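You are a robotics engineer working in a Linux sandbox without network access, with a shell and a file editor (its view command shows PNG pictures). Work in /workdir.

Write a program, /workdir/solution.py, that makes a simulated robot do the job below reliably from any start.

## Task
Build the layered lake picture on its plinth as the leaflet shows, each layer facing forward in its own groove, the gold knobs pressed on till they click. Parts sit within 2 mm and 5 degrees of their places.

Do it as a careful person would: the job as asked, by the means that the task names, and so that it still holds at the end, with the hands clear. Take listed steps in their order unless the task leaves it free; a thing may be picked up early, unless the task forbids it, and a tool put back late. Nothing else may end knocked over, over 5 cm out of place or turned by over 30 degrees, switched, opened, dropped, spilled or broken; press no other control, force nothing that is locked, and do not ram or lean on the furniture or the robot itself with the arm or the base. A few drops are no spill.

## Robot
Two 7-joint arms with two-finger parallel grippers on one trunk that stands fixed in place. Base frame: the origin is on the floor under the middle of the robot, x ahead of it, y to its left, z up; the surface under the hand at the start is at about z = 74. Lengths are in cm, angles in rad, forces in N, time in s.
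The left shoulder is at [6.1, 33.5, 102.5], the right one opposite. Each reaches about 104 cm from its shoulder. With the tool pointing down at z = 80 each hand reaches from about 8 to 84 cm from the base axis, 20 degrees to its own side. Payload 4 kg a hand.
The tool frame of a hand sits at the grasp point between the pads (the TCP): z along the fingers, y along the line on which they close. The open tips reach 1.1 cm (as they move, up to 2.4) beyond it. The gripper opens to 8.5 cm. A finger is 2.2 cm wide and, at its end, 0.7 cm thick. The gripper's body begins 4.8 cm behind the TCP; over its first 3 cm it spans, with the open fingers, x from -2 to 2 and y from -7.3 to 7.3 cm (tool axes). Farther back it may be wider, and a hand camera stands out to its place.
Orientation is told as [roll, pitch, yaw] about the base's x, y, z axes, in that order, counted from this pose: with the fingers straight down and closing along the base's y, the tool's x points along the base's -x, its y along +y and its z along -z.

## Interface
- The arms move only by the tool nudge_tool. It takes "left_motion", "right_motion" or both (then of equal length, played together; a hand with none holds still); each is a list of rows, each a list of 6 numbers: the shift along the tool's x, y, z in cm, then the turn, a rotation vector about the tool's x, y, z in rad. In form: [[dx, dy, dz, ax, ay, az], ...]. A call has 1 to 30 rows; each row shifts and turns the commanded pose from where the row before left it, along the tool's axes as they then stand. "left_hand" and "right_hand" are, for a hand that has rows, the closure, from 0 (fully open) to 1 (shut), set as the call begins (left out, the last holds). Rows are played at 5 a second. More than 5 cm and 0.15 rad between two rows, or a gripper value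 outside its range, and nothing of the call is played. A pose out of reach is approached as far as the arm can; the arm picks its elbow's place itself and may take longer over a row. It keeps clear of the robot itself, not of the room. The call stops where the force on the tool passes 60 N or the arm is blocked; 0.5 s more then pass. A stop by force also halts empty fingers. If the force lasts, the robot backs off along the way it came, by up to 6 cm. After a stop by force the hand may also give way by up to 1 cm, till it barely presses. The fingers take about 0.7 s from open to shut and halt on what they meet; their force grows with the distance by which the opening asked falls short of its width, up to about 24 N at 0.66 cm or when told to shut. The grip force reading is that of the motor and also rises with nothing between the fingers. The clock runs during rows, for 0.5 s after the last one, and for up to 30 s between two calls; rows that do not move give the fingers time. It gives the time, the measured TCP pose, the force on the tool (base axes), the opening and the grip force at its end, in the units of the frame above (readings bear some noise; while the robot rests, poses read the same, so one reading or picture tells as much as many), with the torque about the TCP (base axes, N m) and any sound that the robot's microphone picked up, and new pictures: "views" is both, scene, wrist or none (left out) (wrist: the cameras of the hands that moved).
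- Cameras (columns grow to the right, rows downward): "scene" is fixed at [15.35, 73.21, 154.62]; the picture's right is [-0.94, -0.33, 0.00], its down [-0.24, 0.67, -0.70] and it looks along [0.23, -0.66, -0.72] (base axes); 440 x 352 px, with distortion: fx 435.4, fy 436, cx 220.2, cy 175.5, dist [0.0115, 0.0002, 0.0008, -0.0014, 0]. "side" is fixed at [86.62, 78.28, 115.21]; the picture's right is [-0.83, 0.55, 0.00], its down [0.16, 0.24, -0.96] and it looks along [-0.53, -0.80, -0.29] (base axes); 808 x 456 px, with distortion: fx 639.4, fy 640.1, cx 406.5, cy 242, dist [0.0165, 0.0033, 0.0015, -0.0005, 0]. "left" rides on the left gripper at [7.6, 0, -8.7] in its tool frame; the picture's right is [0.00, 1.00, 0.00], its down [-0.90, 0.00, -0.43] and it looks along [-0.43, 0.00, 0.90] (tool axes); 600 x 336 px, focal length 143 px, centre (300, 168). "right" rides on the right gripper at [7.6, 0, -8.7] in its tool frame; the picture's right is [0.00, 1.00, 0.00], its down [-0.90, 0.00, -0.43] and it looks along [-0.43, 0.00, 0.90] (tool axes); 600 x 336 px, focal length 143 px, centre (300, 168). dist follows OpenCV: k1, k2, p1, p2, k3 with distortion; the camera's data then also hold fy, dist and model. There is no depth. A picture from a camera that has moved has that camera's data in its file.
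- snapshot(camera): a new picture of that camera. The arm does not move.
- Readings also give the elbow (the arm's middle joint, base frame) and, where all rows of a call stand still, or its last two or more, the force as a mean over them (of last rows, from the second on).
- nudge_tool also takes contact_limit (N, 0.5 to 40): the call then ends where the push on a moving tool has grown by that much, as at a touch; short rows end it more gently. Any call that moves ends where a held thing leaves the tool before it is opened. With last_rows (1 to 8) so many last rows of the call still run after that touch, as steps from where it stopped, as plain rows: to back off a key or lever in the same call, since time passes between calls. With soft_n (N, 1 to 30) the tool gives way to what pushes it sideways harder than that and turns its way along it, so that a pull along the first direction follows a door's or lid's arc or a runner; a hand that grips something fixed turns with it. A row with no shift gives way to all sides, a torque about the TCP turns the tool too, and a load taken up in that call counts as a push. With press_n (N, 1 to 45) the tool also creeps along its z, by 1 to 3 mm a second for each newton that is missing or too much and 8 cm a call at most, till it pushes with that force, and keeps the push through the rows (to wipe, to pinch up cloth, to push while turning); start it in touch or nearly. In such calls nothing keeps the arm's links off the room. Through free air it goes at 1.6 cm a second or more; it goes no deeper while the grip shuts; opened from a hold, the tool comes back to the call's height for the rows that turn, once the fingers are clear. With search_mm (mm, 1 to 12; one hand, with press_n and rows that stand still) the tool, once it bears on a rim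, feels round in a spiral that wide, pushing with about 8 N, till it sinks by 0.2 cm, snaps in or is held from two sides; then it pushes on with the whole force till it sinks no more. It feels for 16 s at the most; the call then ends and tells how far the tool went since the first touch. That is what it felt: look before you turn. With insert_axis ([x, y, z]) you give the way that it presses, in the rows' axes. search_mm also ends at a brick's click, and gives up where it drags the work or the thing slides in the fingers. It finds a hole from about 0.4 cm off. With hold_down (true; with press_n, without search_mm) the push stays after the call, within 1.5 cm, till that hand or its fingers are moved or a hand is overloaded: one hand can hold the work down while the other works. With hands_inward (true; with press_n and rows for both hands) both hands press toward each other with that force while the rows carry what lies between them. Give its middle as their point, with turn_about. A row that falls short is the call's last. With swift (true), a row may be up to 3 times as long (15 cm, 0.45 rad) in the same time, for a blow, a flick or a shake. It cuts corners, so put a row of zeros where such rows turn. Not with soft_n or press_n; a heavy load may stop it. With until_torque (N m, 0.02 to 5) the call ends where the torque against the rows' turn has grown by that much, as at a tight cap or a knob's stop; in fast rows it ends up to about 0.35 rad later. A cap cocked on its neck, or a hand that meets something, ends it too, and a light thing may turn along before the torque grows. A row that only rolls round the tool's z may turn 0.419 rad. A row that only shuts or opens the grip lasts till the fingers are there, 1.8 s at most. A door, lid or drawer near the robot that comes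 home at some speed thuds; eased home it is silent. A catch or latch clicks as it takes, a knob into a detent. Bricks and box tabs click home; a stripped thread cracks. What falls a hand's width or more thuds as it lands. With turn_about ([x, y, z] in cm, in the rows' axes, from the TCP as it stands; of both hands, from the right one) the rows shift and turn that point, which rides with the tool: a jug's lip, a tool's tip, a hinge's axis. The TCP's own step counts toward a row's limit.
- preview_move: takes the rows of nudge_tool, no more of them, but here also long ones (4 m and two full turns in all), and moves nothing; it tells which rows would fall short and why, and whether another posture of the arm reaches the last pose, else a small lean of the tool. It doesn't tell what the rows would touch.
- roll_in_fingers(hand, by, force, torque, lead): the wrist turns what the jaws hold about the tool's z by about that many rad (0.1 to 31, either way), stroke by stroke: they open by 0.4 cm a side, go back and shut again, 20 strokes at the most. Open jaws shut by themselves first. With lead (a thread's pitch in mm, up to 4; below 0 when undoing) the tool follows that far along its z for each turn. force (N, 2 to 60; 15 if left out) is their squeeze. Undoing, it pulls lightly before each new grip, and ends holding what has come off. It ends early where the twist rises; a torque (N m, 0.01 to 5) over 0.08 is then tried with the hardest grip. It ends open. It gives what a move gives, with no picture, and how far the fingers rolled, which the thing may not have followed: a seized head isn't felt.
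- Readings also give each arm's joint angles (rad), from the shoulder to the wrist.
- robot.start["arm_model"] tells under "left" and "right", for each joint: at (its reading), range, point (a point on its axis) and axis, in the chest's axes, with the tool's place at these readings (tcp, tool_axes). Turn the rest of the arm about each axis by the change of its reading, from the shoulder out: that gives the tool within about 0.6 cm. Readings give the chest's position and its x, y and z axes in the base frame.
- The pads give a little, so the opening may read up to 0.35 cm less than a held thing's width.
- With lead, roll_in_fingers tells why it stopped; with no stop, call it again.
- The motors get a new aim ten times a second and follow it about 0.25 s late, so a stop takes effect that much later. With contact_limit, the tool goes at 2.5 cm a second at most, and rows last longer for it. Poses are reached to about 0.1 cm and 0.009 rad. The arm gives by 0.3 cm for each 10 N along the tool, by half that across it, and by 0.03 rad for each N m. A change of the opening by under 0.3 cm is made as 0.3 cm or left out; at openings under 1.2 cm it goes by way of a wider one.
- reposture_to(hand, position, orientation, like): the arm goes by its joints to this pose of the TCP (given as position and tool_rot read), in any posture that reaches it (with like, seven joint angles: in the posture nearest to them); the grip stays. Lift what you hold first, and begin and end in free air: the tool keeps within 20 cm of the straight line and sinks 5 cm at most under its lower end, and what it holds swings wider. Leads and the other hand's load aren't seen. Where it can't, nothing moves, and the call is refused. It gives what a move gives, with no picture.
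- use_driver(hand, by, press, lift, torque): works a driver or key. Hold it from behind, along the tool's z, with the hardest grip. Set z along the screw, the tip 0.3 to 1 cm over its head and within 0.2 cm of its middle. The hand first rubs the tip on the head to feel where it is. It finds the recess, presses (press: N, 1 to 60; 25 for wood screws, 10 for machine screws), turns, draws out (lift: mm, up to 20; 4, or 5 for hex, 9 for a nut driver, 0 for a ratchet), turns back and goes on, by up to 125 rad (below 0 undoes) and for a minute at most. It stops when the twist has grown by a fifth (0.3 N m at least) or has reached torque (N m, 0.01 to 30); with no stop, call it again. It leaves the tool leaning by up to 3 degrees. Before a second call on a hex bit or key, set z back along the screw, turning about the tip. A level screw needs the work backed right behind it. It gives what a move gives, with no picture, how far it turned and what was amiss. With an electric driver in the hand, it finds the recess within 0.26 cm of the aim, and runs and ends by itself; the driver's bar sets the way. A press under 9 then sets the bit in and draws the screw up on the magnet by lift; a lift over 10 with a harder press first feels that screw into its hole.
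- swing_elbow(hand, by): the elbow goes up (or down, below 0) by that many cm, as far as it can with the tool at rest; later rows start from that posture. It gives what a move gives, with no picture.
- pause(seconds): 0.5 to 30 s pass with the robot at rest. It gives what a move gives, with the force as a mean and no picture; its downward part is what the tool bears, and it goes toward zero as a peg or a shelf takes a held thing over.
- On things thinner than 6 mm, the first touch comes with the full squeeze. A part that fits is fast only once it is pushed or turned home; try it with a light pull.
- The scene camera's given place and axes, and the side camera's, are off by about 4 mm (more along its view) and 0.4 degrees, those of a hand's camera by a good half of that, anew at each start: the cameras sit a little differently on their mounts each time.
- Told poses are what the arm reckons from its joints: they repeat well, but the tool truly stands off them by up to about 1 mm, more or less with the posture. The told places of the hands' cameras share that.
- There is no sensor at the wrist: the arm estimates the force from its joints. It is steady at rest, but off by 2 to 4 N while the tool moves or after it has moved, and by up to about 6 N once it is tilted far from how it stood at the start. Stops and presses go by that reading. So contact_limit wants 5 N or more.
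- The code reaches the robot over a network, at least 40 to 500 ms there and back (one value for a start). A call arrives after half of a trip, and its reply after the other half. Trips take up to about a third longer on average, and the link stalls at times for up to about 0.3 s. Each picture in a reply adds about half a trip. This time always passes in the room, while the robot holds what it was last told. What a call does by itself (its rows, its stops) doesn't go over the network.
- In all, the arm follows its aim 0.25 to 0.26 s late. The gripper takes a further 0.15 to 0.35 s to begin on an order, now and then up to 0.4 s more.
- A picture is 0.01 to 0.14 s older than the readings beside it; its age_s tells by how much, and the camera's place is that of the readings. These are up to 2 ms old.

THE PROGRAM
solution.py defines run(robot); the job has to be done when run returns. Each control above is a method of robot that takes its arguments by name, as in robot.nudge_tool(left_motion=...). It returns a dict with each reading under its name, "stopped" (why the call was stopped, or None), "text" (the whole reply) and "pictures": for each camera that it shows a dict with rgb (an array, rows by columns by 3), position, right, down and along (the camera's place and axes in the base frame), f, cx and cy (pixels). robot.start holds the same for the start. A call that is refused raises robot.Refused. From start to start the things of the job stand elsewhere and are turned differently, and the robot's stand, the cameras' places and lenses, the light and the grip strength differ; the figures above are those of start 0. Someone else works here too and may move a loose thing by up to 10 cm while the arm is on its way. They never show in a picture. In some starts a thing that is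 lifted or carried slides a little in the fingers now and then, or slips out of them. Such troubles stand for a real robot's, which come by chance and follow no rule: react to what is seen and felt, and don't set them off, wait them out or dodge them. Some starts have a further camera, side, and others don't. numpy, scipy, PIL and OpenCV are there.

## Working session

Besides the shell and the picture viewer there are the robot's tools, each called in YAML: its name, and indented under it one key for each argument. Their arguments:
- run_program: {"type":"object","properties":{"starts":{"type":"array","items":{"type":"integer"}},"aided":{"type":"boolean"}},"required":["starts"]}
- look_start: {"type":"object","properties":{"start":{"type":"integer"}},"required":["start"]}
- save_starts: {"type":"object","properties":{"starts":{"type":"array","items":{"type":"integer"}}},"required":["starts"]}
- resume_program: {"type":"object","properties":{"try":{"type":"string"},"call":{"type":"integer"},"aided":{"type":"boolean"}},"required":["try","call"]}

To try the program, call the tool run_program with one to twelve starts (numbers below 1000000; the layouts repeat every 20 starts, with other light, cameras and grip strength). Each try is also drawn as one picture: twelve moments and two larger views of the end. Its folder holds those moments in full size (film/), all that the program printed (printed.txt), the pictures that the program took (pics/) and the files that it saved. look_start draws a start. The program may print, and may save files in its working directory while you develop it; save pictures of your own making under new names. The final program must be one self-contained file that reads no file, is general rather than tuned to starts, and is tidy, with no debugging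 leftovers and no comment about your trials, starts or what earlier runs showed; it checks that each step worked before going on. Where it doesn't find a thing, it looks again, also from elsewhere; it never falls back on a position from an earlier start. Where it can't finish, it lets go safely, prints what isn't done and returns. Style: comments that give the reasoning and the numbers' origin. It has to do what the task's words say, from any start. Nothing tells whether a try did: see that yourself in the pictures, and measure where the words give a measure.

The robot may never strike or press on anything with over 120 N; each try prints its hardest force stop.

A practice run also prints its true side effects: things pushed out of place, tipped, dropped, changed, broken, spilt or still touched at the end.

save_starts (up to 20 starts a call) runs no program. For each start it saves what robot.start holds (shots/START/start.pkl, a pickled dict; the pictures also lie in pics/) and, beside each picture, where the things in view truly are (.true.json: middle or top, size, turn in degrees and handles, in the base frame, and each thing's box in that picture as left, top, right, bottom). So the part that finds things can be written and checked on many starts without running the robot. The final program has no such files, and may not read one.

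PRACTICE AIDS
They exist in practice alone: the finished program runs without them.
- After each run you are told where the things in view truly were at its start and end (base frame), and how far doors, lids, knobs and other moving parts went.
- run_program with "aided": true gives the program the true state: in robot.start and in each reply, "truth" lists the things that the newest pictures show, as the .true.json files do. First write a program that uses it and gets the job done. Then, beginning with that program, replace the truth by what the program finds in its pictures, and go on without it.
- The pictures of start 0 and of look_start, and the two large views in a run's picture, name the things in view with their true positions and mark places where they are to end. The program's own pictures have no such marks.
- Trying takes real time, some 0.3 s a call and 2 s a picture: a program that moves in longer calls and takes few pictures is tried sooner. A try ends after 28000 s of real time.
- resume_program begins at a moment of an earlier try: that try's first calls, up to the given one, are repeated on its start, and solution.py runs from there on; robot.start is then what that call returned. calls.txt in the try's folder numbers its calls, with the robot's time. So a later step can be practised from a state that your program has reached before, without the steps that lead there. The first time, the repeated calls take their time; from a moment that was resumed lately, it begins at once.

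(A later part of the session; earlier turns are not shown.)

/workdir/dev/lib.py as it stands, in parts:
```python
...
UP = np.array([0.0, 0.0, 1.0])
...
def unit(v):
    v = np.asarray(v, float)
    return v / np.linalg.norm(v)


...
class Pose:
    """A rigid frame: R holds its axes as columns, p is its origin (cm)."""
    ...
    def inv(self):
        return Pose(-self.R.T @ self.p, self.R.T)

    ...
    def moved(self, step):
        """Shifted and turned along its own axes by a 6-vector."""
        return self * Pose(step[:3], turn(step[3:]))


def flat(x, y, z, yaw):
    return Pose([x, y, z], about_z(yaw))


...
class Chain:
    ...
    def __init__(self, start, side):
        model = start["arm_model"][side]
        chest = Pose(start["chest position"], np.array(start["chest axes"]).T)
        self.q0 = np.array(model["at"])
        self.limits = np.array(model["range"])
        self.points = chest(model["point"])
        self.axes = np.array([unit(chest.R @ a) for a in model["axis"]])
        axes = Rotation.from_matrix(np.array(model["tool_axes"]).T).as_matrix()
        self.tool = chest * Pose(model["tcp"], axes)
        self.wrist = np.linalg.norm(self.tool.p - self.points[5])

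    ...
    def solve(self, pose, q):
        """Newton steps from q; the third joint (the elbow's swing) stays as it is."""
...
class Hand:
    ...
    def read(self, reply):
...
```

run_program:
  starts: [6,13,18,2]
  aided: true

```text
start 6: the program ran to its end; ended at 66 s after 26 calls; force stops 0; side effects: none; picture: runs/006_start6/film.png
truly, at the start (base frame, cm): picture plinth middle [55.6, 3.3, 75.2], turned 14.0 degrees; grooved frame side middle [60.3, -16.6, 81.5], turned -91.0 degrees; grooved frame side middle [60.1, -23.6, 81.5], turned -91.0 degrees; window mount middle [44.2, 26.6, 79.6], turned -93.0 degrees; reeds layer middle [51.8, 26.3, 79.6], turned -93.0 degrees; boat layer middle [59.4, 25.9, 79.6], turned -93.0 degrees; lake layer middle [40.4, 26.8, 79.6], turned -93.0 degrees; pines layer middle [63.2, 25.7, 79.6], turned -93.0 degrees; mountain layer middle [48.0, 26.4, 79.6], turned -93.0 degrees; sky layer middle [55.6, 26.1, 79.6], turned -93.0 degrees; open top plate middle [52.4, -31.4, 75.9], turned -1.0 degrees; pegged paper rose middle [49.5, -9.8, 74.8], turned 55.0 degrees; pegged paper rose middle [39.1, -25.8, 76.1], turned 37.0 degrees; gold knob middle [56.9, -9.7, 74.9], turned 174.0 degrees; gold knob middle [44.3, -9.8, 74.9], turned -2.0 degrees; picture frame board middle [52.6, -23.6, 75.2], turned -91.0 degrees
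truly, at the end (base frame, cm): picture plinth middle [55.6, 3.3, 75.2], turned 14.0 degrees; grooved frame side middle [60.3, -16.6, 81.5], turned -91.0 degrees; grooved frame side middle [60.1, -23.6, 81.5], turned -91.0 degrees; window mount middle [44.2, 26.6, 79.6], turned -93.0 degrees; reeds layer middle [51.8, 26.3, 79.6], turned -93.0 degrees; boat layer middle [59.4, 25.9, 79.6], turned -93.0 degrees; lake layer middle [40.4, 26.8, 79.6], turned -93.0 degrees; pines layer middle [63.2, 25.7, 79.6], turned -93.0 degrees; mountain layer middle [48.0, 26.4, 79.6], turned -93.0 degrees; sky layer middle [55.6, 26.1, 79.6], turned -93.0 degrees; open top plate middle [52.4, -31.4, 75.9], turned -1.0 degrees; pegged paper rose middle [49.5, -9.8, 74.8], turned 55.0 degrees; pegged paper rose middle [39.1, -25.8, 76.1], turned 37.0 degrees; gold knob middle [56.9, -9.7, 74.9], turned 174.0 degrees; gold knob middle [44.3, -9.8, 74.9], turned -2.0 degrees; lake picture leaflet middle [87.0, -1.2, 87.3], turned -85.0 degrees
rack left [51.78 18.73 96.32] [-0.02  0.03  0.02] [ 0.    0.   -0.01] [ 0.3   0.47  0.01  1.51 -0.01  1.16 -1.87] 8.52 13.4
cal right [63.19  3.29 91.26] [-0.01 -0.01 -0.04] [-0.23  0.17  0.  ] [ 0.55  1.05 -0.05  0.56  0.04  1.54  2.56] 8.52 19.2
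cal right [55.59 -4.29 91.37] [-0.01  0.01  0.07] [ 0.11 -0.   -0.18] [ 0.67  0.73  0.29  1.23 -0.21  1.21  1.19] 0.0 22.6
cal right [48.02  3.25 91.27] [ 0.02 -0.05 -0.03] [0.11 0.   0.26] [ 0.71  0.69  0.01  1.3  -0.01  1.15 -0.7 ] 4.0 30.8
cal right [51.86  9.88 91.26] [ 0.06 -0.   -0.04] [-0.    0.   -0.19] [ 0.85  0.87  0.26  0.94 -0.2   1.34 -1.69] 8.48 33.5
small right [ 39.74 -17.41  91.31] [-0.06 -0.01  0.01] [ 0.    0.11 -0.02] [ 0.44  0.32  0.02  1.95 -0.01  0.87 -0.42] 8.48 38.3
small right [ 56.4  -25.02  91.32] [ 0.   -0.02  0.02] [-0.11  0.06 -0.01] [-0.04  0.62 -0.32  1.47  0.21  1.09  1.25] 8.48 41.6
cal left [55.62 -4.19 91.38] [0.02 0.11 0.08] [ 0.11 -0.11  0.16] [ 0.63  0.85 -0.03  0.98  0.03  1.32 -2.23] 8.52 48.9
cal left [48.01  3.34 91.38] [0.01 0.04 0.08] [-0.11  0.   -0.09] [ 0.36  0.64 -0.43  1.45  0.28  1.1  -0.84] 0.0 53.0
cal left [55.63 10.88 91.26] [ 0.03 -0.02 -0.04] [0.23 0.17 0.01] [ 0.41  0.67 -0.02  1.34  0.01  1.14  1.15] 4.0 61.5
cal left [63.12  4.55 91.38] [ 0.04 -0.07  0.08] [0.11 0.02 0.03] [ 0.34  0.93 -0.34  0.86  0.28  1.39  2.37] 8.52 65.2

start 13: the program ran to its end; ended at 53 s after 26 calls; force stops 0; side effects: none; picture: runs/006_start13/film.png
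truly, at the start (base frame, cm): picture plinth middle [43.8, 8.6, 75.2], turned -26.0 degrees; grooved frame side middle [46.9, -10.5, 81.5], turned -86.0 degrees; grooved frame side middle [47.3, -17.5, 81.5], turned -86.0 degrees; window mount middle [31.4, 33.5, 79.6], turned -90.0 degrees; reeds layer middle [39.0, 33.5, 79.6], turned -90.0 degrees; boat layer middle [46.6, 33.5, 79.6], turned -90.0 degrees; lake layer middle [27.6, 33.5, 79.6], turned -90.0 degrees; pines layer middle [50.4, 33.5, 79.6], turned -90.0 degrees; mountain layer middle [35.2, 33.5, 79.6], turned -90.0 degrees; sky layer middle [42.8, 33.5, 79.6], turned -90.0 degrees; open top plate middle [40.4, -26.0, 75.9], turned 4.0 degrees; pegged paper rose middle [24.6, -17.7, 74.8], turned -106.0 degrees; pegged paper rose middle [41.0, -19.3, 76.1], turned -12.0 degrees; gold knob middle [31.6, -16.5, 75.8], turned 115.0 degrees; gold knob middle [22.9, -6.1, 74.9], turned 84.0 degrees; picture layer board middle [39.0, 33.5, 75.0], turned -90.0 degrees
truly, at the end (base frame, cm): picture plinth middle [43.8, 8.6, 75.2], turned -26.0 degrees; grooved frame side middle [46.9, -10.5, 81.5], turned -86.0 degrees; grooved frame side middle [47.3, -17.5, 81.5], turned -86.0 degrees; window mount middle [31.4, 33.5, 79.6], turned -90.0 degrees; reeds layer middle [39.0, 33.5, 79.6], turned -90.0 degrees; boat layer middle [46.6, 33.5, 79.6], turned -90.0 degrees; lake layer middle [27.6, 33.5, 79.6], turned -90.0 degrees; pines layer middle [50.4, 33.5, 79.6], turned -90.0 degrees; mountain layer middle [35.2, 33.5, 79.6], turned -90.0 degrees; sky layer middle [42.8, 33.5, 79.6], turned -90.0 degrees; open top plate middle [40.4, -26.0, 75.9], turned 4.0 degrees; pegged paper rose middle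 [24.6, -17.7, 74.8], turned -106.0 degrees; pegged paper rose middle [41.0, -19.3, 76.1], turned -12.0 degrees; gold knob middle [31.6, -16.5, 75.8], turned 115.0 degrees; gold knob middle [22.9, -6.1, 74.9], turned 84.0 degrees; lake picture leaflet middle [70.9, 4.3, 87.3], turned -89.0 degrees
rack left [39.   25.91 96.31] [0.   0.01 0.01] [-0.11  0.   -0.01] [ 0.22  0.17  0.02  1.96 -0.01  1.01 -1.77] 8.51 3.3
cal right [51.45  8.6  91.21] [ 0.05 -0.   -0.09] [-0.23 -0.    0.11] [ 0.78  0.84  0.08  1.   -0.06  1.3   2.44] 8.51 8.0
cal right [43.79  0.96 91.33] [-0.01 -0.04  0.03] [-0.   -0.29 -0.3 ] [ 1.02  0.61  0.48  1.51 -0.3   1.09  1.08] 0.0 11.4
cal right [36.21  8.61 91.24] [ 0.01  0.01 -0.06] [-0.23 -0.    0.02] [ 0.94  0.6   0.01  1.46  0.    1.08 -0.94] 4.0 19.9
cal right [40.03 15.23 91.33] [0.03 0.05 0.03] [-0.21  0.01 -0.08] [ 1.08  0.78  0.27  1.14 -0.19  1.25 -1.88] 8.47 22.5
small right [ 27.78 -11.97  91.27] [-0.02  0.03 -0.03] [ 0.17  0.23 -0.21] [ 0.79  0.18  0.03  2.15 -0.01  0.81 -0.75] 8.47 26.9
small right [ 44.4  -19.57  91.31] [0.   0.03 0.01] [-0.23  0.23  0.27] [ 0.2   0.4  -0.19  1.83  0.09  0.92  1.15] 8.47 30.1
cal left [43.8   0.98 91.25] [ 0.   -0.02 -0.05] [ 0.29 -0.17  0.1 ] [ 0.73  0.56  0.04  1.54 -0.02  1.04 -2.26] 8.51 37.9
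cal left [36.13  8.59 91.33] [-0.07 -0.01  0.03] [-0.   -0.29 -0.21] [ 0.39  0.38 -0.39  1.9   0.18  0.9  -0.86] 0.0 41.0
cal left [43.83 16.26 91.32] [0.03 0.06 0.02] [-0.17  0.11  0.07] [ 0.39  0.4  -0.03  1.82  0.01  0.92  1.15] 4.0 49.4
cal left [51.33  9.93 91.31] [0.05 0.01 0.01] [-0.13  0.09  0.03] [ 0.25  0.62 -0.36  1.48  0.23  1.09  2.31] 8.51 52.4

start 18: the program ran to its end; ended at 66 s after 26 calls; force stops 0; side effects: none; picture: runs/006_start18/film.png
truly, at the start (base frame, cm): picture plinth middle [48.6, -1.0, 75.2], turned 13.0 degrees; grooved frame side middle [56.5, -21.3, 81.5], turned -90.0 degrees; grooved frame side middle [56.5, -28.3, 81.5], turned -90.0 degrees; window mount middle [41.9, 21.4, 79.6], turned -86.0 degrees; reeds layer middle [49.5, 21.9, 79.6], turned -86.0 degrees; boat layer middle [57.0, 22.4, 79.6], turned -86.0 degrees; lake layer middle [38.1, 21.1, 79.6], turned -86.0 degrees; pines layer middle [60.8, 22.6, 79.6], turned -86.0 degrees; mountain layer middle [45.7, 21.6, 79.6], turned -86.0 degrees; sky layer middle [53.2, 22.1, 79.6], turned -86.0 degrees; open top plate middle [49.0, -36.3, 75.9], turned 0.0 degrees; pegged paper rose middle [47.2, -12.1, 75.3], turned -15.0 degrees; pegged paper rose middle [35.8, -35.2, 76.1], turned 10.0 degrees; gold knob middle [34.1, -26.8, 75.0], turned -112.0 degrees; gold knob middle [48.4, -27.7, 75.8], turned 93.0 degrees; picture layer board middle [49.5, 21.9, 75.0], turned -86.0 degrees
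truly, at the end (base frame, cm): picture plinth middle [48.6, -1.0, 75.2], turned 13.0 degrees; grooved frame side middle [56.5, -21.3, 81.5], turned -90.0 degrees; grooved frame side middle [56.5, -28.3, 81.5], turned -90.0 degrees; window mount middle [41.9, 21.4, 79.6], turned -86.0 degrees; reeds layer middle [49.5, 21.9, 79.6], turned -86.0 degrees; boat layer middle [57.0, 22.4, 79.6], turned -86.0 degrees; lake layer middle [38.1, 21.1, 79.6], turned -86.0 degrees; pines layer middle [60.8, 22.6, 79.6], turned -86.0 degrees; mountain layer middle [45.7, 21.6, 79.6], turned -86.0 degrees; sky layer middle [53.2, 22.1, 79.6], turned -86.0 degrees; open top plate middle [49.0, -36.3, 75.9], turned 0.0 degrees; pegged paper rose middle [47.2, -12.1, 75.3], turned -15.0 degrees; pegged paper rose middle [35.8, -35.2, 76.1], turned 10.0 degrees; gold knob middle [34.1, -26.8, 75.0], turned -112.0 degrees; gold knob middle [48.4, -27.7, 75.8], turned 93.0 degrees; lake picture leaflet middle [82.7, -3.6, 87.3], turned -73.0 degrees
rack left [49.45 14.29 96.32] [-0.05 -0.01  0.02] [-0.   -0.11 -0.01] [ 0.43  0.46  0.04  1.54 -0.02  1.15 -1.96] 8.51 13.8
cal right [56.26 -1.   91.25] [ 0.06  0.   -0.05] [-0.11  0.   -0.11] [ 0.55  0.79 -0.04  1.11  0.03  1.25  2.55] 8.51 20.1
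cal right [48.52 -8.59 91.28] [-0.08  0.01 -0.02] [ 0.11 -0.11 -0.3 ] [ 0.73  0.56  0.33  1.57 -0.2   1.04  1.22] 0.0 23.4
cal right [41.02 -1.03 91.28] [ 0.02 -0.03 -0.02] [-0.11 -0.11  0.21] [ 0.75  0.52  0.02  1.62 -0.01  1.01 -0.73] 4.01 31.8
cal right [44.83  5.57 91.35] [ 0.03 -0.01  0.05] [-0.11  0.2  -0.02] [ 0.93  0.68  0.28  1.33 -0.19  1.16 -1.68] 8.51 34.5
small right [ 36.39 -22.34  91.28] [-0.01 -0.04 -0.02] [0.11 0.17 0.09] [ 0.37  0.22  0.04  2.1  -0.02  0.83 -0.31] 8.51 39.7
small right [ 53.   -29.93  91.36] [ 0.   -0.03  0.06] [-0.11  0.11  0.1 ] [-0.13  0.54 -0.3   1.62  0.18  1.02  1.35] 8.51 43.0
cal left [48.55 -8.63 91.37] [-0.05 -0.03  0.07] [ 0.23 -0.11 -0.18] [ 0.79  0.78  0.04  1.11 -0.03  1.25 -2.32] 8.51 50.9
cal left [41.   -0.96 91.32] [0.   0.04 0.02] [-0.   -0.29 -0.09] [ 0.53  0.58 -0.37  1.56  0.24  1.04 -0.97] 0.0 54.2
cal left [48.56  6.65 91.3 ] [-0.04  0.05  0.  ] [ 0.11 -0.11  0.3 ] [ 0.53  0.57 -0.03  1.52  0.02  1.05  1.  ] 4.01 62.7
cal left [56.13  0.31 91.37] [ 0.05 -0.01  0.07] [-0.11 -0.02  0.2 ] [ 0.41  0.82 -0.35  1.08  0.27  1.28  2.22] 8.51 65.8

start 2: the program ran to its end; ended at 54 s after 26 calls; force stops 0; side effects: none; picture: runs/006_start2/film.png
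truly, at the start (base frame, cm): picture plinth middle [39.2, 2.7, 75.2], turned 52.0 degrees; grooved frame side middle [51.5, -16.3, 81.5], turned -90.0 degrees; grooved frame side middle [51.5, -23.3, 81.5], turned -90.0 degrees; window mount middle [34.7, 27.9, 79.6], turned -88.0 degrees; reeds layer middle [42.3, 28.2, 79.6], turned -88.0 degrees; boat layer middle [49.9, 28.5, 79.6], turned -88.0 degrees; lake layer middle [30.9, 27.8, 79.6], turned -88.0 degrees; pines layer middle [53.7, 28.7, 79.6], turned -88.0 degrees; mountain layer middle [38.5, 28.1, 79.6], turned -88.0 degrees; sky layer middle [46.1, 28.4, 79.6], turned -88.0 degrees; open top plate middle [44.0, -31.3, 75.9], turned 0.0 degrees; pegged paper rose middle [32.3, -30.6, 76.1], turned 161.0 degrees; pegged paper rose middle [40.3, -16.8, 76.4], turned 44.0 degrees; gold knob middle [27.4, -25.5, 74.9], turned -102.0 degrees; gold knob middle [36.2, -9.6, 74.9], turned 178.0 degrees; picture frame board middle [44.0, -23.5, 75.2], turned -90.0 degrees
truly, at the end (base frame, cm): picture plinth middle [39.2, 2.7, 75.2], turned 52.0 degrees; grooved frame side middle [51.5, -16.3, 81.5], turned -90.0 degrees; grooved frame side middle [51.5, -23.3, 81.5], turned -90.0 degrees; window mount middle [34.7, 27.9, 79.6], turned -88.0 degrees; reeds layer middle [42.3, 28.2, 79.6], turned -88.0 degrees; boat layer middle [49.9, 28.5, 79.6], turned -88.0 degrees; lake layer middle [30.9, 27.8, 79.6], turned -88.0 degrees; pines layer middle [53.7, 28.7, 79.6], turned -88.0 degrees; mountain layer middle [38.5, 28.1, 79.6], turned -88.0 degrees; sky layer middle [46.1, 28.4, 79.6], turned -88.0 degrees; open top plate middle [44.0, -31.3, 75.9], turned 0.0 degrees; pegged paper rose middle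 [32.3, -30.6, 76.1], turned 161.0 degrees; pegged paper rose middle [40.3, -16.8, 76.4], turned 44.0 degrees; gold knob middle [27.4, -25.5, 74.9], turned -102.0 degrees; gold knob middle [36.2, -9.6, 74.9], turned 178.0 degrees; picture layer board middle [42.3, 28.2, 75.0], turned -88.0 degrees
rack left [42.33 20.58 96.28] [ 0.03 -0.02 -0.02] [-0.23 -0.11 -0.07] [ 0.34  0.27  0.02  1.83 -0.01  1.04 -1.89] 8.52 4.0
cal right [46.81  2.69 91.28] [ 0.01 -0.01 -0.02] [-0.17  0.   -0.11] [ 0.7   0.66 -0.02  1.35  0.02  1.13  2.41] 8.52 9.1
cal right [39.17 -4.92 91.33] [-0.03 -0.02  0.03] [ 0.23 -0.11 -0.07] [ 0.95  0.45  0.35  1.77 -0.18  0.96  1.05] 0.0 12.2
cal right [31.6   2.72 91.25] [ 0.    0.02 -0.05] [-0.    0.06  0.09] [ 0.95  0.45  0.01  1.74 -0.01  0.96 -0.94] 4.0 20.5
cal right [35.41  9.35 91.29] [ 0.01  0.07 -0.01] [-0.06  0.1  -0.25] [ 1.12  0.61  0.27  1.47 -0.17  1.09 -1.87] 8.52 23.0
small right [ 31.39 -17.31  91.27] [-0.01 -0.01 -0.03] [ 0.11 -0.23 -0.21] [ 0.59  0.17  0.05  2.17 -0.01  0.81 -0.54] 8.52 27.9
small right [ 48.01 -24.9   91.3 ] [0.01 0.   0.  ] [-0.11 -0.    0.1 ] [ 0.02  0.44 -0.23  1.77  0.12  0.95  1.27] 8.52 31.2
cal left [39.24 -4.94 91.28] [ 0.04 -0.04 -0.02] [-0.11  0.   -0.01] [ 0.87  0.58  0.04  1.51 -0.02  1.06 -2.4 ] 8.52 39.4
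cal left [31.65  2.7  91.35] [0.05 0.   0.05] [-0.   -0.17 -0.02] [ 0.58  0.4  -0.39  1.87  0.19  0.92 -1.06] 0.0 42.6
cal left [39.21 10.27 91.28] [ 0.01 -0.03 -0.02] [0.17 0.   0.3 ] [ 0.57  0.38 -0.04  1.85  0.02  0.91  0.94] 4.0 50.9
cal left [46.69  4.04 91.3 ] [0.01 0.02 0.  ] [0.07 0.25 0.08] [ 0.39  0.6  -0.36  1.51  0.23  1.07  2.16] 8.52 53.8
```

```bash
cd /workdir; ls runs; ls -la --time-style=full-iso runs/*/printed.txt
```

```text
002_start0
003_start0
004_start0
005_start0
006_start13
006_start18
006_start2
006_start6
-rw-r--r-- 1 agent agent 4613 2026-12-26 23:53:32.521195983 +0000 runs/002_start0/printed.txt
-rw-r--r-- 1 agent agent 3758 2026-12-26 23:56:15.239494429 +0000 runs/003_start0/printed.txt
-rw-r--r-- 1 agent agent 5301 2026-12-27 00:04:05.305369225 +0000 runs/004_start0/printed.txt
-rw-r--r-- 1 agent agent 5494 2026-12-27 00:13:27.594285915 +0000 runs/005_start0/printed.txt
-rw-r--r-- 1 agent agent 1349 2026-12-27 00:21:13.601121385 +0000 runs/006_start13/printed.txt
-rw-r--r-- 1 agent agent 1362 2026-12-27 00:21:30.337120634 +0000 runs/006_start18/printed.txt
-rw-r--r-- 1 agent agent 1349 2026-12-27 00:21:17.349121217 +0000 runs/006_start2/printed.txt
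-rw-r--r-- 1 agent agent 1351 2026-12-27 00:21:32.345120544 +0000 runs/006_start6/printed.txt
```

```bash
cd /workdir; cat > dev/t6.py <<'EOF'
import pickle,cv2,numpy as np
rows=[]
for s in (6,13,18,2):
    L=pickle.load(open(f'runs/006_start{s}/log.pkl','rb'))
    rows.append(np.hstack([L[i]['pic']['rgb'][:230,100:500,::-1] for i in (0,2,5,6)]))
cv2.imwrite('v/a.png',np.vstack(rows))
EOF
python3 dev/t6.py
```

```text
(no output)
```

View /workdir/v/a.png

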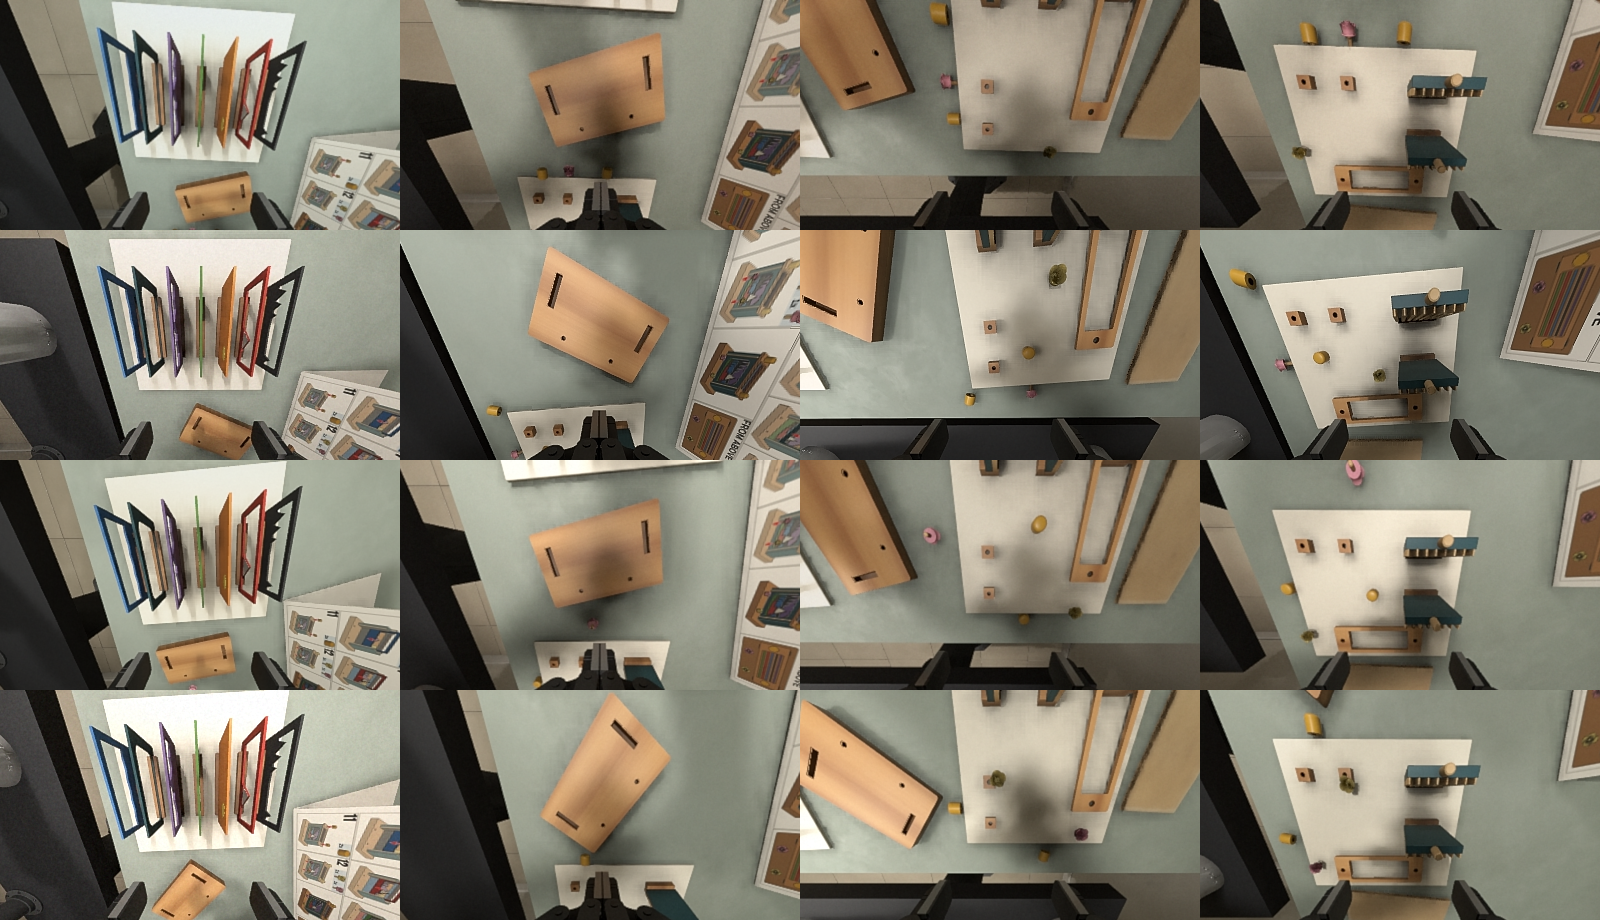

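```bash
cd /workdir; cat > src/c_view.py <<'EOF'


# ---------------------------------------------------------------- pictures

# The hand camera's nominal place on the tool (from the robot's description).
MOUNT = Pose([7.56, 0.0, -8.73], np.array([[0, 1, 0], [-0.9025, 0, -0.4307], [-0.4307, 0, 0.9025]]).T)


def finger_reach(opening):
    """How far the tips stand beyond the TCP; they move on an arc as they shut."""
    return 2.4 - 1.3 * (max(opening, 0.0) / 8.5) ** 2.6


class Box:
    """A box given by its frame and its lower and upper corner in that frame."""

    def __init__(self, pose, low, high):
        self.pose, self.low, self.high = pose, np.array(low, float), np.array(high, float)

    def hides(self, eye, points, grow=0.0):
        """Whether the box, grown all round, lies between the eye and each point."""
        back = self.pose.inv
        a = back(eye)
        ray = back(points) - a
        ray[np.abs(ray) < 1e-9] = 1e-9
        t0, t1 = (self.low - grow - a) / ray, (self.high + grow - a) / ray
        enter, leave = np.minimum(t0, t1).max(1), np.maximum(t0, t1).min(1)
        return (enter < leave) & (enter < 1) & (leave > 0)

    def distance(self, points):
        local = self.pose.inv(points)
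        return np.linalg.norm(np.maximum(0, np.maximum(self.low - local, local - self.high)), axis=1)


class View:
    """A hand camera's picture. fix is the camera's true frame within the told one."""

    def __init__(self, picture, fix, opening):
        axes = np.array([picture["right"], picture["down"], picture["along"]], float).T
        self.told = Pose(picture["position"], Rotation.from_matrix(axes).as_matrix())
        self.camera = self.told * fix
        self.tool = self.told * MOUNT.inv
        self.opening = opening
        self.f = float(picture["f"])
        self.centre = np.array([picture["cx"] - 0.5, picture["cy"] - 0.5])   # as array indices
        self.rgb = np.asarray(picture["rgb"], np.float32)
        if picture.get("dist") is not None:
            (cx, cy), fy = self.centre, picture.get("fy", self.f)
            self.rgb = cv2.undistort(self.rgb, np.array([[self.f, 0, cx], [0, fy, cy], [0, 0, 1]]),
                                     np.array(picture["dist"], float), None,
                                     np.array([[self.f, 0, cx], [0, self.f, cy], [0, 0, 1]]))

    def pixels(self, points, camera=None):
        local = (camera or self.camera).inv(points)
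        return self.f * local[..., :2] / np.maximum(local[..., 2:], 0.1) + self.centre

    def rays(self, pixels):
        plane = (np.asarray(pixels, float) - self.centre) / self.f
        return np.concatenate([plane, np.ones_like(plane[..., :1])], -1) @ self.camera.R.T

    def on_level(self, pixels, z):
        rays = self.rays(pixels)
        return self.camera.p + rays * (z - self.camera.p[2]) / rays[..., 2:]

    def sample(self, pixels, image=None):
        pixels = np.asarray(pixels, np.float32)
        grid = pixels.reshape(pixels.shape[0], -1, 2)
        image = self.rgb if image is None else image
        out = cv2.remap(image, grid, None, cv2.INTER_LINEAR, borderMode=cv2.BORDER_REPLICATE)
        return out.reshape(pixels.shape[:-1] + image.shape[2:])

    def inside(self, pixels, margin=3):
        height, width = self.rgb.shape[:2]
        return (pixels > margin).all(-1) & (pixels < [width - 1 - margin, height - 1 - margin]).all(-1)

    def shows(self, points, boxes=(), grow=0.25):
        """Whether points are in the picture, and hidden neither by the gripper nor by boxes."""
        half, tip = self.opening / 2, finger_reach(self.opening)
        gripper = [Box(self.tool, [-1.1, half, -3], [1.1, half + 1.3, tip]),
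                   Box(self.tool, [-1.1, -half - 1.3, -3], [1.1, -half, tip]),
                   Box(self.tool, [-2, -7.3, -12], [2, 7.3, tip - 3.7])]
        seen = self.inside(self.pixels(points))
        for box in [*gripper, *boxes]:
            seen &= ~box.hides(self.camera.p, points, grow)
        return seen


def woodness(rgb):
    """Red over green, which shade hardly changes: wood 0.16, board 0.02, table -0.03."""
    return (rgb[..., 0] - rgb[..., 1]) / (rgb[..., 0] + rgb[..., 1] + 12)


def lightness(rgb):
    return np.log(rgb.sum(-1) + 20)


class Edges:
    """Points on a part's edges, each with the edge's direction and the way out of the part.

    cue maps colours to a number that falls by at least drop from inside to outside.
    """

    def __init__(self, points, along, out, cue, drop):
        self.points = np.asarray(points, float).reshape(-1, 3)
        self.along = np.broadcast_to(along, self.points.shape)
        self.out = np.broadcast_to(out, self.points.shape)
        self.cue, self.drop = cue, drop


def segment(a, b, out, cue, drop, spacing=0.35):
    a, b = np.array(a, float), np.array(b, float)
    n = max(2, int(round(np.linalg.norm(b - a) / spacing)) + 1)
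    return Edges(np.linspace(a, b, n), unit(b - a), np.array(out, float), cue, drop)


def circle(centre, radius, cue, drop, n=16):
    """A level circle; a negative radius makes it a hole."""
    angle = np.arange(n) * 2 * np.pi / n
    out = np.c_[np.cos(angle), np.sin(angle), np.zeros(n)]
    return Edges(np.array(centre) + abs(radius) * out, np.cross(UP, out), np.sign(radius) * out, cue, drop)


def measure(view, pose, edges, reach, boxes=(), screened=True):
    """Find the edges near where the pose puts them.

    Returns the model points found, their picture normals, how far along these they lie,
    and how many were looked for.
    """
    world = pose(edges.points)
    at = view.pixels(world)
    keep = view.shows(world, boxes) if screened else view.inside(at)
    if not keep.any():
        return np.zeros((0, 3)), np.zeros((0, 2)), np.zeros(0), 0
    world, at = world[keep], at[keep]
    along = view.pixels(world + 0.01 * edges.along[keep] @ pose.R.T) - at
    along /= np.linalg.norm(along, axis=1, keepdims=True) + 1e-12
    normal = along[:, ::-1] * [1, -1]
    outward = view.pixels(world + 0.01 * edges.out[keep] @ pose.R.T) - at
    normal *= np.sign((normal * outward).sum(1, keepdims=True))
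    steps = np.arange(-reach - 2.5, reach + 2.51, 0.5)
    line = at[:, None] + steps[:, None] * normal[:, None]
    profile = sum(view.sample(line + k * along[:, None]) for k in (-0.7, 0, 0.7)) / 3
    cue = edges.cue(profile)
    fall = cue[:, 3:-7] + cue[:, 2:-8] - cue[:, 7:-3] - cue[:, 8:-2]
    best = np.argmax(fall * (1 - 0.3 * (steps[5:-5] / reach) ** 2), 1)
    rows = np.arange(len(best))
    good = fall[rows, best] / 2 > edges.drop
    # Below a pixel: where the colour is half way between the two sides' colours.
    window = profile[rows[:, None], best[:, None] + np.arange(1, 10)]
    inner, outer = window[:, :2].mean(1), window[:, -2:].mean(1)
    change = outer - inner
    mix = ((window - inner[:, None]) * change[:, None]).sum(2) / ((change ** 2).sum(1)[:, None] + 1)
    centre = steps[best + 5]
    offset = centre + 1.75 - 0.5 * mix[:, 1:-1].sum(1)
    good &= np.abs(offset - centre) < 1.3
    return edges.points[keep][good], normal[good], ((at * normal).sum(1) + offset)[good], int(keep.sum())


class Fit:
    """Moves a model's numbers x till its edges lie on those in the pictures.

    place(x) gives a (camera, part) pose for each view; edges(view, part) gives the edges to seek.
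    spread is how far each number is expected to be from its first guess.
    """

    def __init__(self, views, place, edges, guess, spread, reaches=(6, 3, 1.5), boxes=(), screened=True):
        guess, spread = np.array(guess, float), np.array(spread, float)
        x = guess.copy()
        for reach in reaches:
            found, self.sought = [], 0
            for view, (camera, part) in zip(views, place(x)):
                seen_as = view.camera * camera.inv * part
                parts = [measure(view, seen_as, e, reach, boxes, screened) for e in edges(view, seen_as)]
                found.append([np.concatenate([p[i] for p in parts]) for i in range(3)])
                self.sought += sum(p[3] for p in parts)

            def misses(x):
                return np.concatenate([(view.pixels(part(points), camera) * normal).sum(1) - target
                                       for view, (camera, part), (points, normal, target)
                                       in zip(views, place(x), found)])

            miss = misses(x)
            J = np.stack([(misses(x + d) - miss) * 1e3 for d in np.diag(spread) * 1e-3], 1)
            step = np.zeros(len(x))
            # Outliers lose their say step by step; 0.5 px is an edge point's worth.
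            for scale in reach * np.array([1.0, 0.6, 0.4, 0.3, 0.3]):
                weight = 1 / (1 + ((miss + J @ step) / scale) ** 2) ** 2 / 0.5 ** 2
                normal_matrix = J.T @ (J * weight[:, None]) + np.eye(len(x))
                step = -np.linalg.solve(normal_matrix, J.T @ (weight * miss) + (x - guess) / spread)
            x = x + step * spread
        self.x, self.miss, self.found = x, misses(x), found
        self.error = np.sqrt(np.diag(np.linalg.inv(normal_matrix))) * spread
        self.count = int((np.abs(self.miss) < 0.8).sum())
        self.share = self.count / max(self.sought, 1)
EOF
cat > src/d_models.py <<'EOF'


# ---------------------------------------------------------------- the kit

PLINTH = (9.0, 5.4, 2.4)        # half length, half depth, height; its frame lies in its top
SLOT = (6.95, 1.4)
ROSE_HOLE = (4.0, -3.5)


def slab_edges(view, pose, half_x, half_y, height, corner=0.7):
    """The outline of a wooden slab: a top edge, or the foot of a wall that is in sight."""
    eye = pose.inv(view.camera.p)
    half, edges = (half_x, half_y), []
    for axis in (0, 1):
        for sign in (-1, 1):
            out, along = sign * np.eye(3)[axis], np.eye(3)[1 - axis] * (half[1 - axis] - corner)
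            wall = (eye @ out - half[axis]) * height / (eye[2] + height) * view.f / eye[2]
            if not 0 < wall < 3:          # a wall under 3 px wide blurs into its top edge
                middle = out * half[axis] - UP * height * (wall > 0)
                edges.append(segment(middle - along, middle + along, out, woodness, 0.04))
    return edges


def plinth_edges(view, pose):
    return slab_edges(view, pose, *PLINTH)
EOF
cat > dev/mk.sh <<'EOF'
cd /workdir; cat src/[a-y]_*.py > dev/lib.py
EOF
sh dev/mk.sh; cat > dev/t7.py <<'EOF'
exec(open('dev/lib.py').read())
import pickle
np.set_printoptions(suppress=True,precision=2,linewidth=220)
def truth(e,name): return [t for t in e['truth'] if t['name']==name][0]
for s in (6,13,18,2):
    L=pickle.load(open(f'runs/006_start{s}/log.pkl','rb'))
    for side in ('right','left'):
        E=[e for e in L if e['tag']=='cal' and e['side']==side]
        t=truth(E[0],'picture plinth'); P=flat(*t['centre'][:2],76.4,np.radians(t['yaw']))
        V=[View(e['pic'],Pose(),e['w']) for e in E]
        rel=[]
        for v in V:
            F=Fit([v],lambda x:[(v.camera,P.moved(x))],plinth_edges,np.zeros(6),[1,1,1,.1,.1,.1])
            rel.append(v.camera.inv*P.moved(F.x))
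            #print(F.x[:3],np.degrees(F.x[3:]),F.error[:3],F.count,F.sought,F.miss.std())
        for mode in ('cam','tcp','aim'):
            told=[v.told if mode=='cam' else Pose(e['p'],e['R'])*MOUNT if mode=='tcp' else Pose(e['ap'],e['aR'])*MOUNT for v,e in zip(V,E)]
            F=Fit(V,lambda x:[(c.moved(x[:6]),P.moved(np.r_[x[6:9],0,0,x[9]])) for c in told],plinth_edges,np.zeros(10),[.3,.3,.3,.005,.005,.005,1,1,.05,.1])
            fix=Pose().moved(F.x[:6]); Q=P.moved(np.r_[F.x[6:9],0,0,F.x[9]])
            res=[]
            for v,c in zip(V,told):
                G=Fit([v],lambda x:[(c*fix,Q.moved(np.r_[x[:3],0,0,x[3]]))],plinth_edges,np.zeros(4),[1,1,1,.1]); res.append(np.r_[Q.R@G.x[:3],np.degrees(G.x[3])])
            print(s,side,mode,MOUNT.R@F.x[:3],np.degrees(F.x[3:6]),F.x[6:9],'%.2f'%np.degrees(F.x[9]),F.count,F.sought,'%.2f'%F.miss.std(),np.std(res,0).round(3))
EOF
time python3 dev/t7.py
```

```text
6 right cam [-0.09 -0.08  0.42] [-0.23  0.04  0.02] [ 0.04 -0.08  0.01] -0.14 607 607 0.10 [0.01 0.01 0.   0.02]
6 right tcp [-0.09  0.07  0.37] [-0.17 -0.21 -0.14] [ 0.05 -0.03  0.01] -0.17 607 607 0.17 [0.01 0.02 0.03 0.04]
6 right aim [-0.16 -0.08  0.38] [0.06 0.01 0.01] [ 0.06 -0.02  0.01] -0.11 606 607 0.18 [0.03 0.01 0.04 0.14]
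6 left cam [ 0.04 -0.    0.13] [-0.28 -0.18 -0.1 ] [-0.04  0.13  0.  ] -0.25 598 608 0.09 [0.01 0.   0.01 0.02]
6 left tcp [-0.    0.01  0.16] [-0.1  -0.16 -0.09] [0.   0.03 0.01] -0.20 595 608 0.18 [0.02 0.02 0.05 0.04]
6 left aim [ 0.11 -0.09  0.15] [-0.3   0.04  0.02] [-0.01 -0.01  0.  ] -0.22 598 608 0.27 [0.02 0.04 0.06 0.11]
13 right cam [-0.19 -0.02  0.4 ] [-0.35  0.18  0.06] [-0.22 -0.1   0.01] 0.32 595 596 0.15 [0.02 0.02 0.02 0.01]
13 right tcp [-0.19  0.05  0.35] [-0.3   0.07  0.05] [-0.11 -0.1   0.01] 0.28 592 594 0.17 [0.02 0.01 0.03 0.04]
13 right aim [-0.09 -0.11  0.39] [-0.56  0.43  0.21] [-0.16 -0.08  0.01] 0.33 578 595 0.32 [0.03 0.03 0.07 0.12]
13 left cam [ 0.12 -0.19 -0.09] [0.01 0.15 0.04] [-0.04  0.05 -0.  ] 0.17 608 608 0.13 [0.02 0.01 0.02 0.02]
13 left tcp [ 0.06 -0.24 -0.06] [0.18 0.21 0.1 ] [-0.08  0.03 -0.  ] 0.10 607 608 0.11 [0.01 0.01 0.01 0.05]
13 left aim [ 0.16 -0.17 -0.08] [0.01 0.08 0.04] [-0.1   0.02 -0.  ] 0.09 608 608 0.20 [0.   0.03 0.02 0.08]
18 right cam [ 0.12 -0.01  0.14] [-0.07  0.08  0.03] [ 0.02 -0.18  0.  ] -0.04 608 608 0.09 [0.01 0.   0.01 0.03]
18 right tcp [0.08 0.08 0.07] [ 0.05 -0.08 -0.02] [ 0.02 -0.09  0.01] -0.04 608 608 0.13 [0.02 0.01 0.02 0.06]
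18 right aim [ 0.32 -0.05  0.08] [-0.42  0.2   0.09] [-0.01 -0.08  0.  ] 0.02 608 608 0.17 [0.02 0.01 0.02 0.18]
18 left cam [ 0.11 -0.12  0.18] [-0.09  0.22  0.11] [0.   0.01 0.  ] 0.36 586 608 0.09 [0.01 0.01 0.01 0.03]
18 left tcp [ 0.23 -0.21  0.21] [-0.27  0.4   0.24] [ 0.03 -0.08  0.01] 0.40 586 608 0.20 [0.02 0.03 0.02 0.08]
18 left aim [-0.01 -0.24  0.14] [0.24 0.4  0.19] [-0.03 -0.09  0.  ] 0.37 592 608 0.21 [0.03 0.02 0.04 0.15]
2 right cam [-0.06 -0.18  0.17] [-0.   -0.03 -0.  ] [0.03 0.1  0.  ] 0.43 608 608 0.08 [0.   0.01 0.01 0.03]
2 right tcp [-0.1  -0.03  0.12] [ 0.1  -0.3  -0.18] [-0.06  0.05  0.  ] 0.37 608 608 0.14 [0.02 0.01 0.01 0.02]
2 right aim [-0.34 -0.15  0.13] [ 0.6  -0.08 -0.04] [-0.07  0.03  0.  ] 0.44 607 608 0.24 [0.03 0.03 0.04 0.12]
2 left cam [-0.08  0.09  0.42] [-0.25  0.05  0.01] [-0.1   0.04  0.01] 0.65 598 601 0.11 [0.01 0.01 0.02 0.01]
2 left tcp [-0.31  0.01  0.44] [0.25 0.17 0.12] [-0.03  0.07  0.02] 0.55 601 603 0.15 [0.01 0.01 0.02 0.04]
2 left aim [-0.16  0.51  0.44] [-0.03 -0.8  -0.38] [-0.04  0.1   0.01] 0.49 590 601 0.28 [0.03 0.03 0.04 0.1 ]
real	0m3.414s
user	0m3.347s
sys	0m0.109s
```

```bash
cd /workdir; cat > dev/vis.py <<'EOF'
exec(open('/workdir/dev/lib.py').read())
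import pickle,glob,json,sys
np.set_printoptions(suppress=True,precision=2,linewidth=220)
def truth(e,name): return [t for t in e['truth'] if t['name']==name]
def crop(v,c,hw,hh,s=6,gain=1.0,pts=(),gamma=1.0):
    x0,y0=int(c[0]-hw),int(c[1]-hh)
    M=np.array([[1/s,0,x0-.5+.5/s],[0,1/s,y0-.5+.5/s]])
    im=cv2.warpAffine(np.ascontiguousarray(v.rgb[:,:,::-1]),M,(2*hw*s,2*hh*s),flags=cv2.INTER_CUBIC|cv2.WARP_INVERSE_MAP)
    im=(np.clip(im*gain/255,0,1)**gamma*255).astype(np.uint8)
    for P,col in pts:
        for u in np.reshape(P,(-1,2)): cv2.circle(im,(int((u[0]-x0+.5)*s),int((u[1]-y0+.5)*s)),1,col,-1)
    return im
def grid(ims,cols,f='v/a.png'):
    H=max(i.shape[0] for i in ims);W=max(i.shape[1] for i in ims)
    ims=[cv2.copyMakeBorder(i,0,H-i.shape[0],0,W-i.shape[1],0) for i in ims]
    while len(ims)%cols: ims.append(np.zeros_like(ims[0]))
    cv2.imwrite('/workdir/'+f,np.vstack([np.hstack(ims[r:r+cols]) for r in range(0,len(ims),cols)]))
def label(im,t):
    cv2.putText(im,str(t),(3,13),0,0.45,(0,255,255),1); return im
def foundpts(F,i,v,part,cam=None):
    P,n,t=F.found[i]; at=v.pixels(part(P),cam); return [(at,(0,255,0)),(at+n*(t-(at*n).sum(1))[:,None],(0,0,255))]
EOF
cat > dev/t8.py <<'EOF'
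exec(open('dev/vis.py').read())
ims=[]
for s,side in ((13,'right'),(18,'left')):
    L=pickle.load(open(f'runs/006_start{s}/log.pkl','rb'))
    E=[e for e in L if e['tag']=='cal' and e['side']==side]
    t=truth(E[0],'picture plinth')[0]; P=flat(*t['centre'][:2],76.4,np.radians(t['yaw']))
    V=[View(e['pic'],Pose(),e['w']) for e in E]
    F=Fit(V,lambda x:[(v.told.moved(x[:6]),P.moved(np.r_[x[6:9],0,0,x[9]])) for v in V],plinth_edges,np.zeros(10),[.3,.3,.3,.005,.005,.005,1,1,.05,.1])
    for v in V[:3]:
        v.camera=v.told.moved(F.x[:6]); w=v.opening/2; tip=finger_reach(v.opening); pts=[]
        for sg in (-1,1):
            for y in (w,w+.66):
                for a,b in (([1.1,tip],[1.1,tip-3.75]),([-1.1,tip],[-1.1,tip-3.75]),([1.1,tip],[-1.1,tip])):
                    pts.append(np.linspace([a[0],sg*y,a[1]],[b[0],sg*y,b[1]],8))
        ims.append(crop(v,(300,212),85 if w>3 else 45,40,5,1.0,[(v.pixels(v.tool(np.vstack(pts))),(0,0,255))],0.6))
cv2.imwrite('v/a.png',np.vstack([np.hstack(ims[:3]),np.hstack(ims[3:])]))
EOF
python3 dev/t8.py
```

```text
(no output)
```

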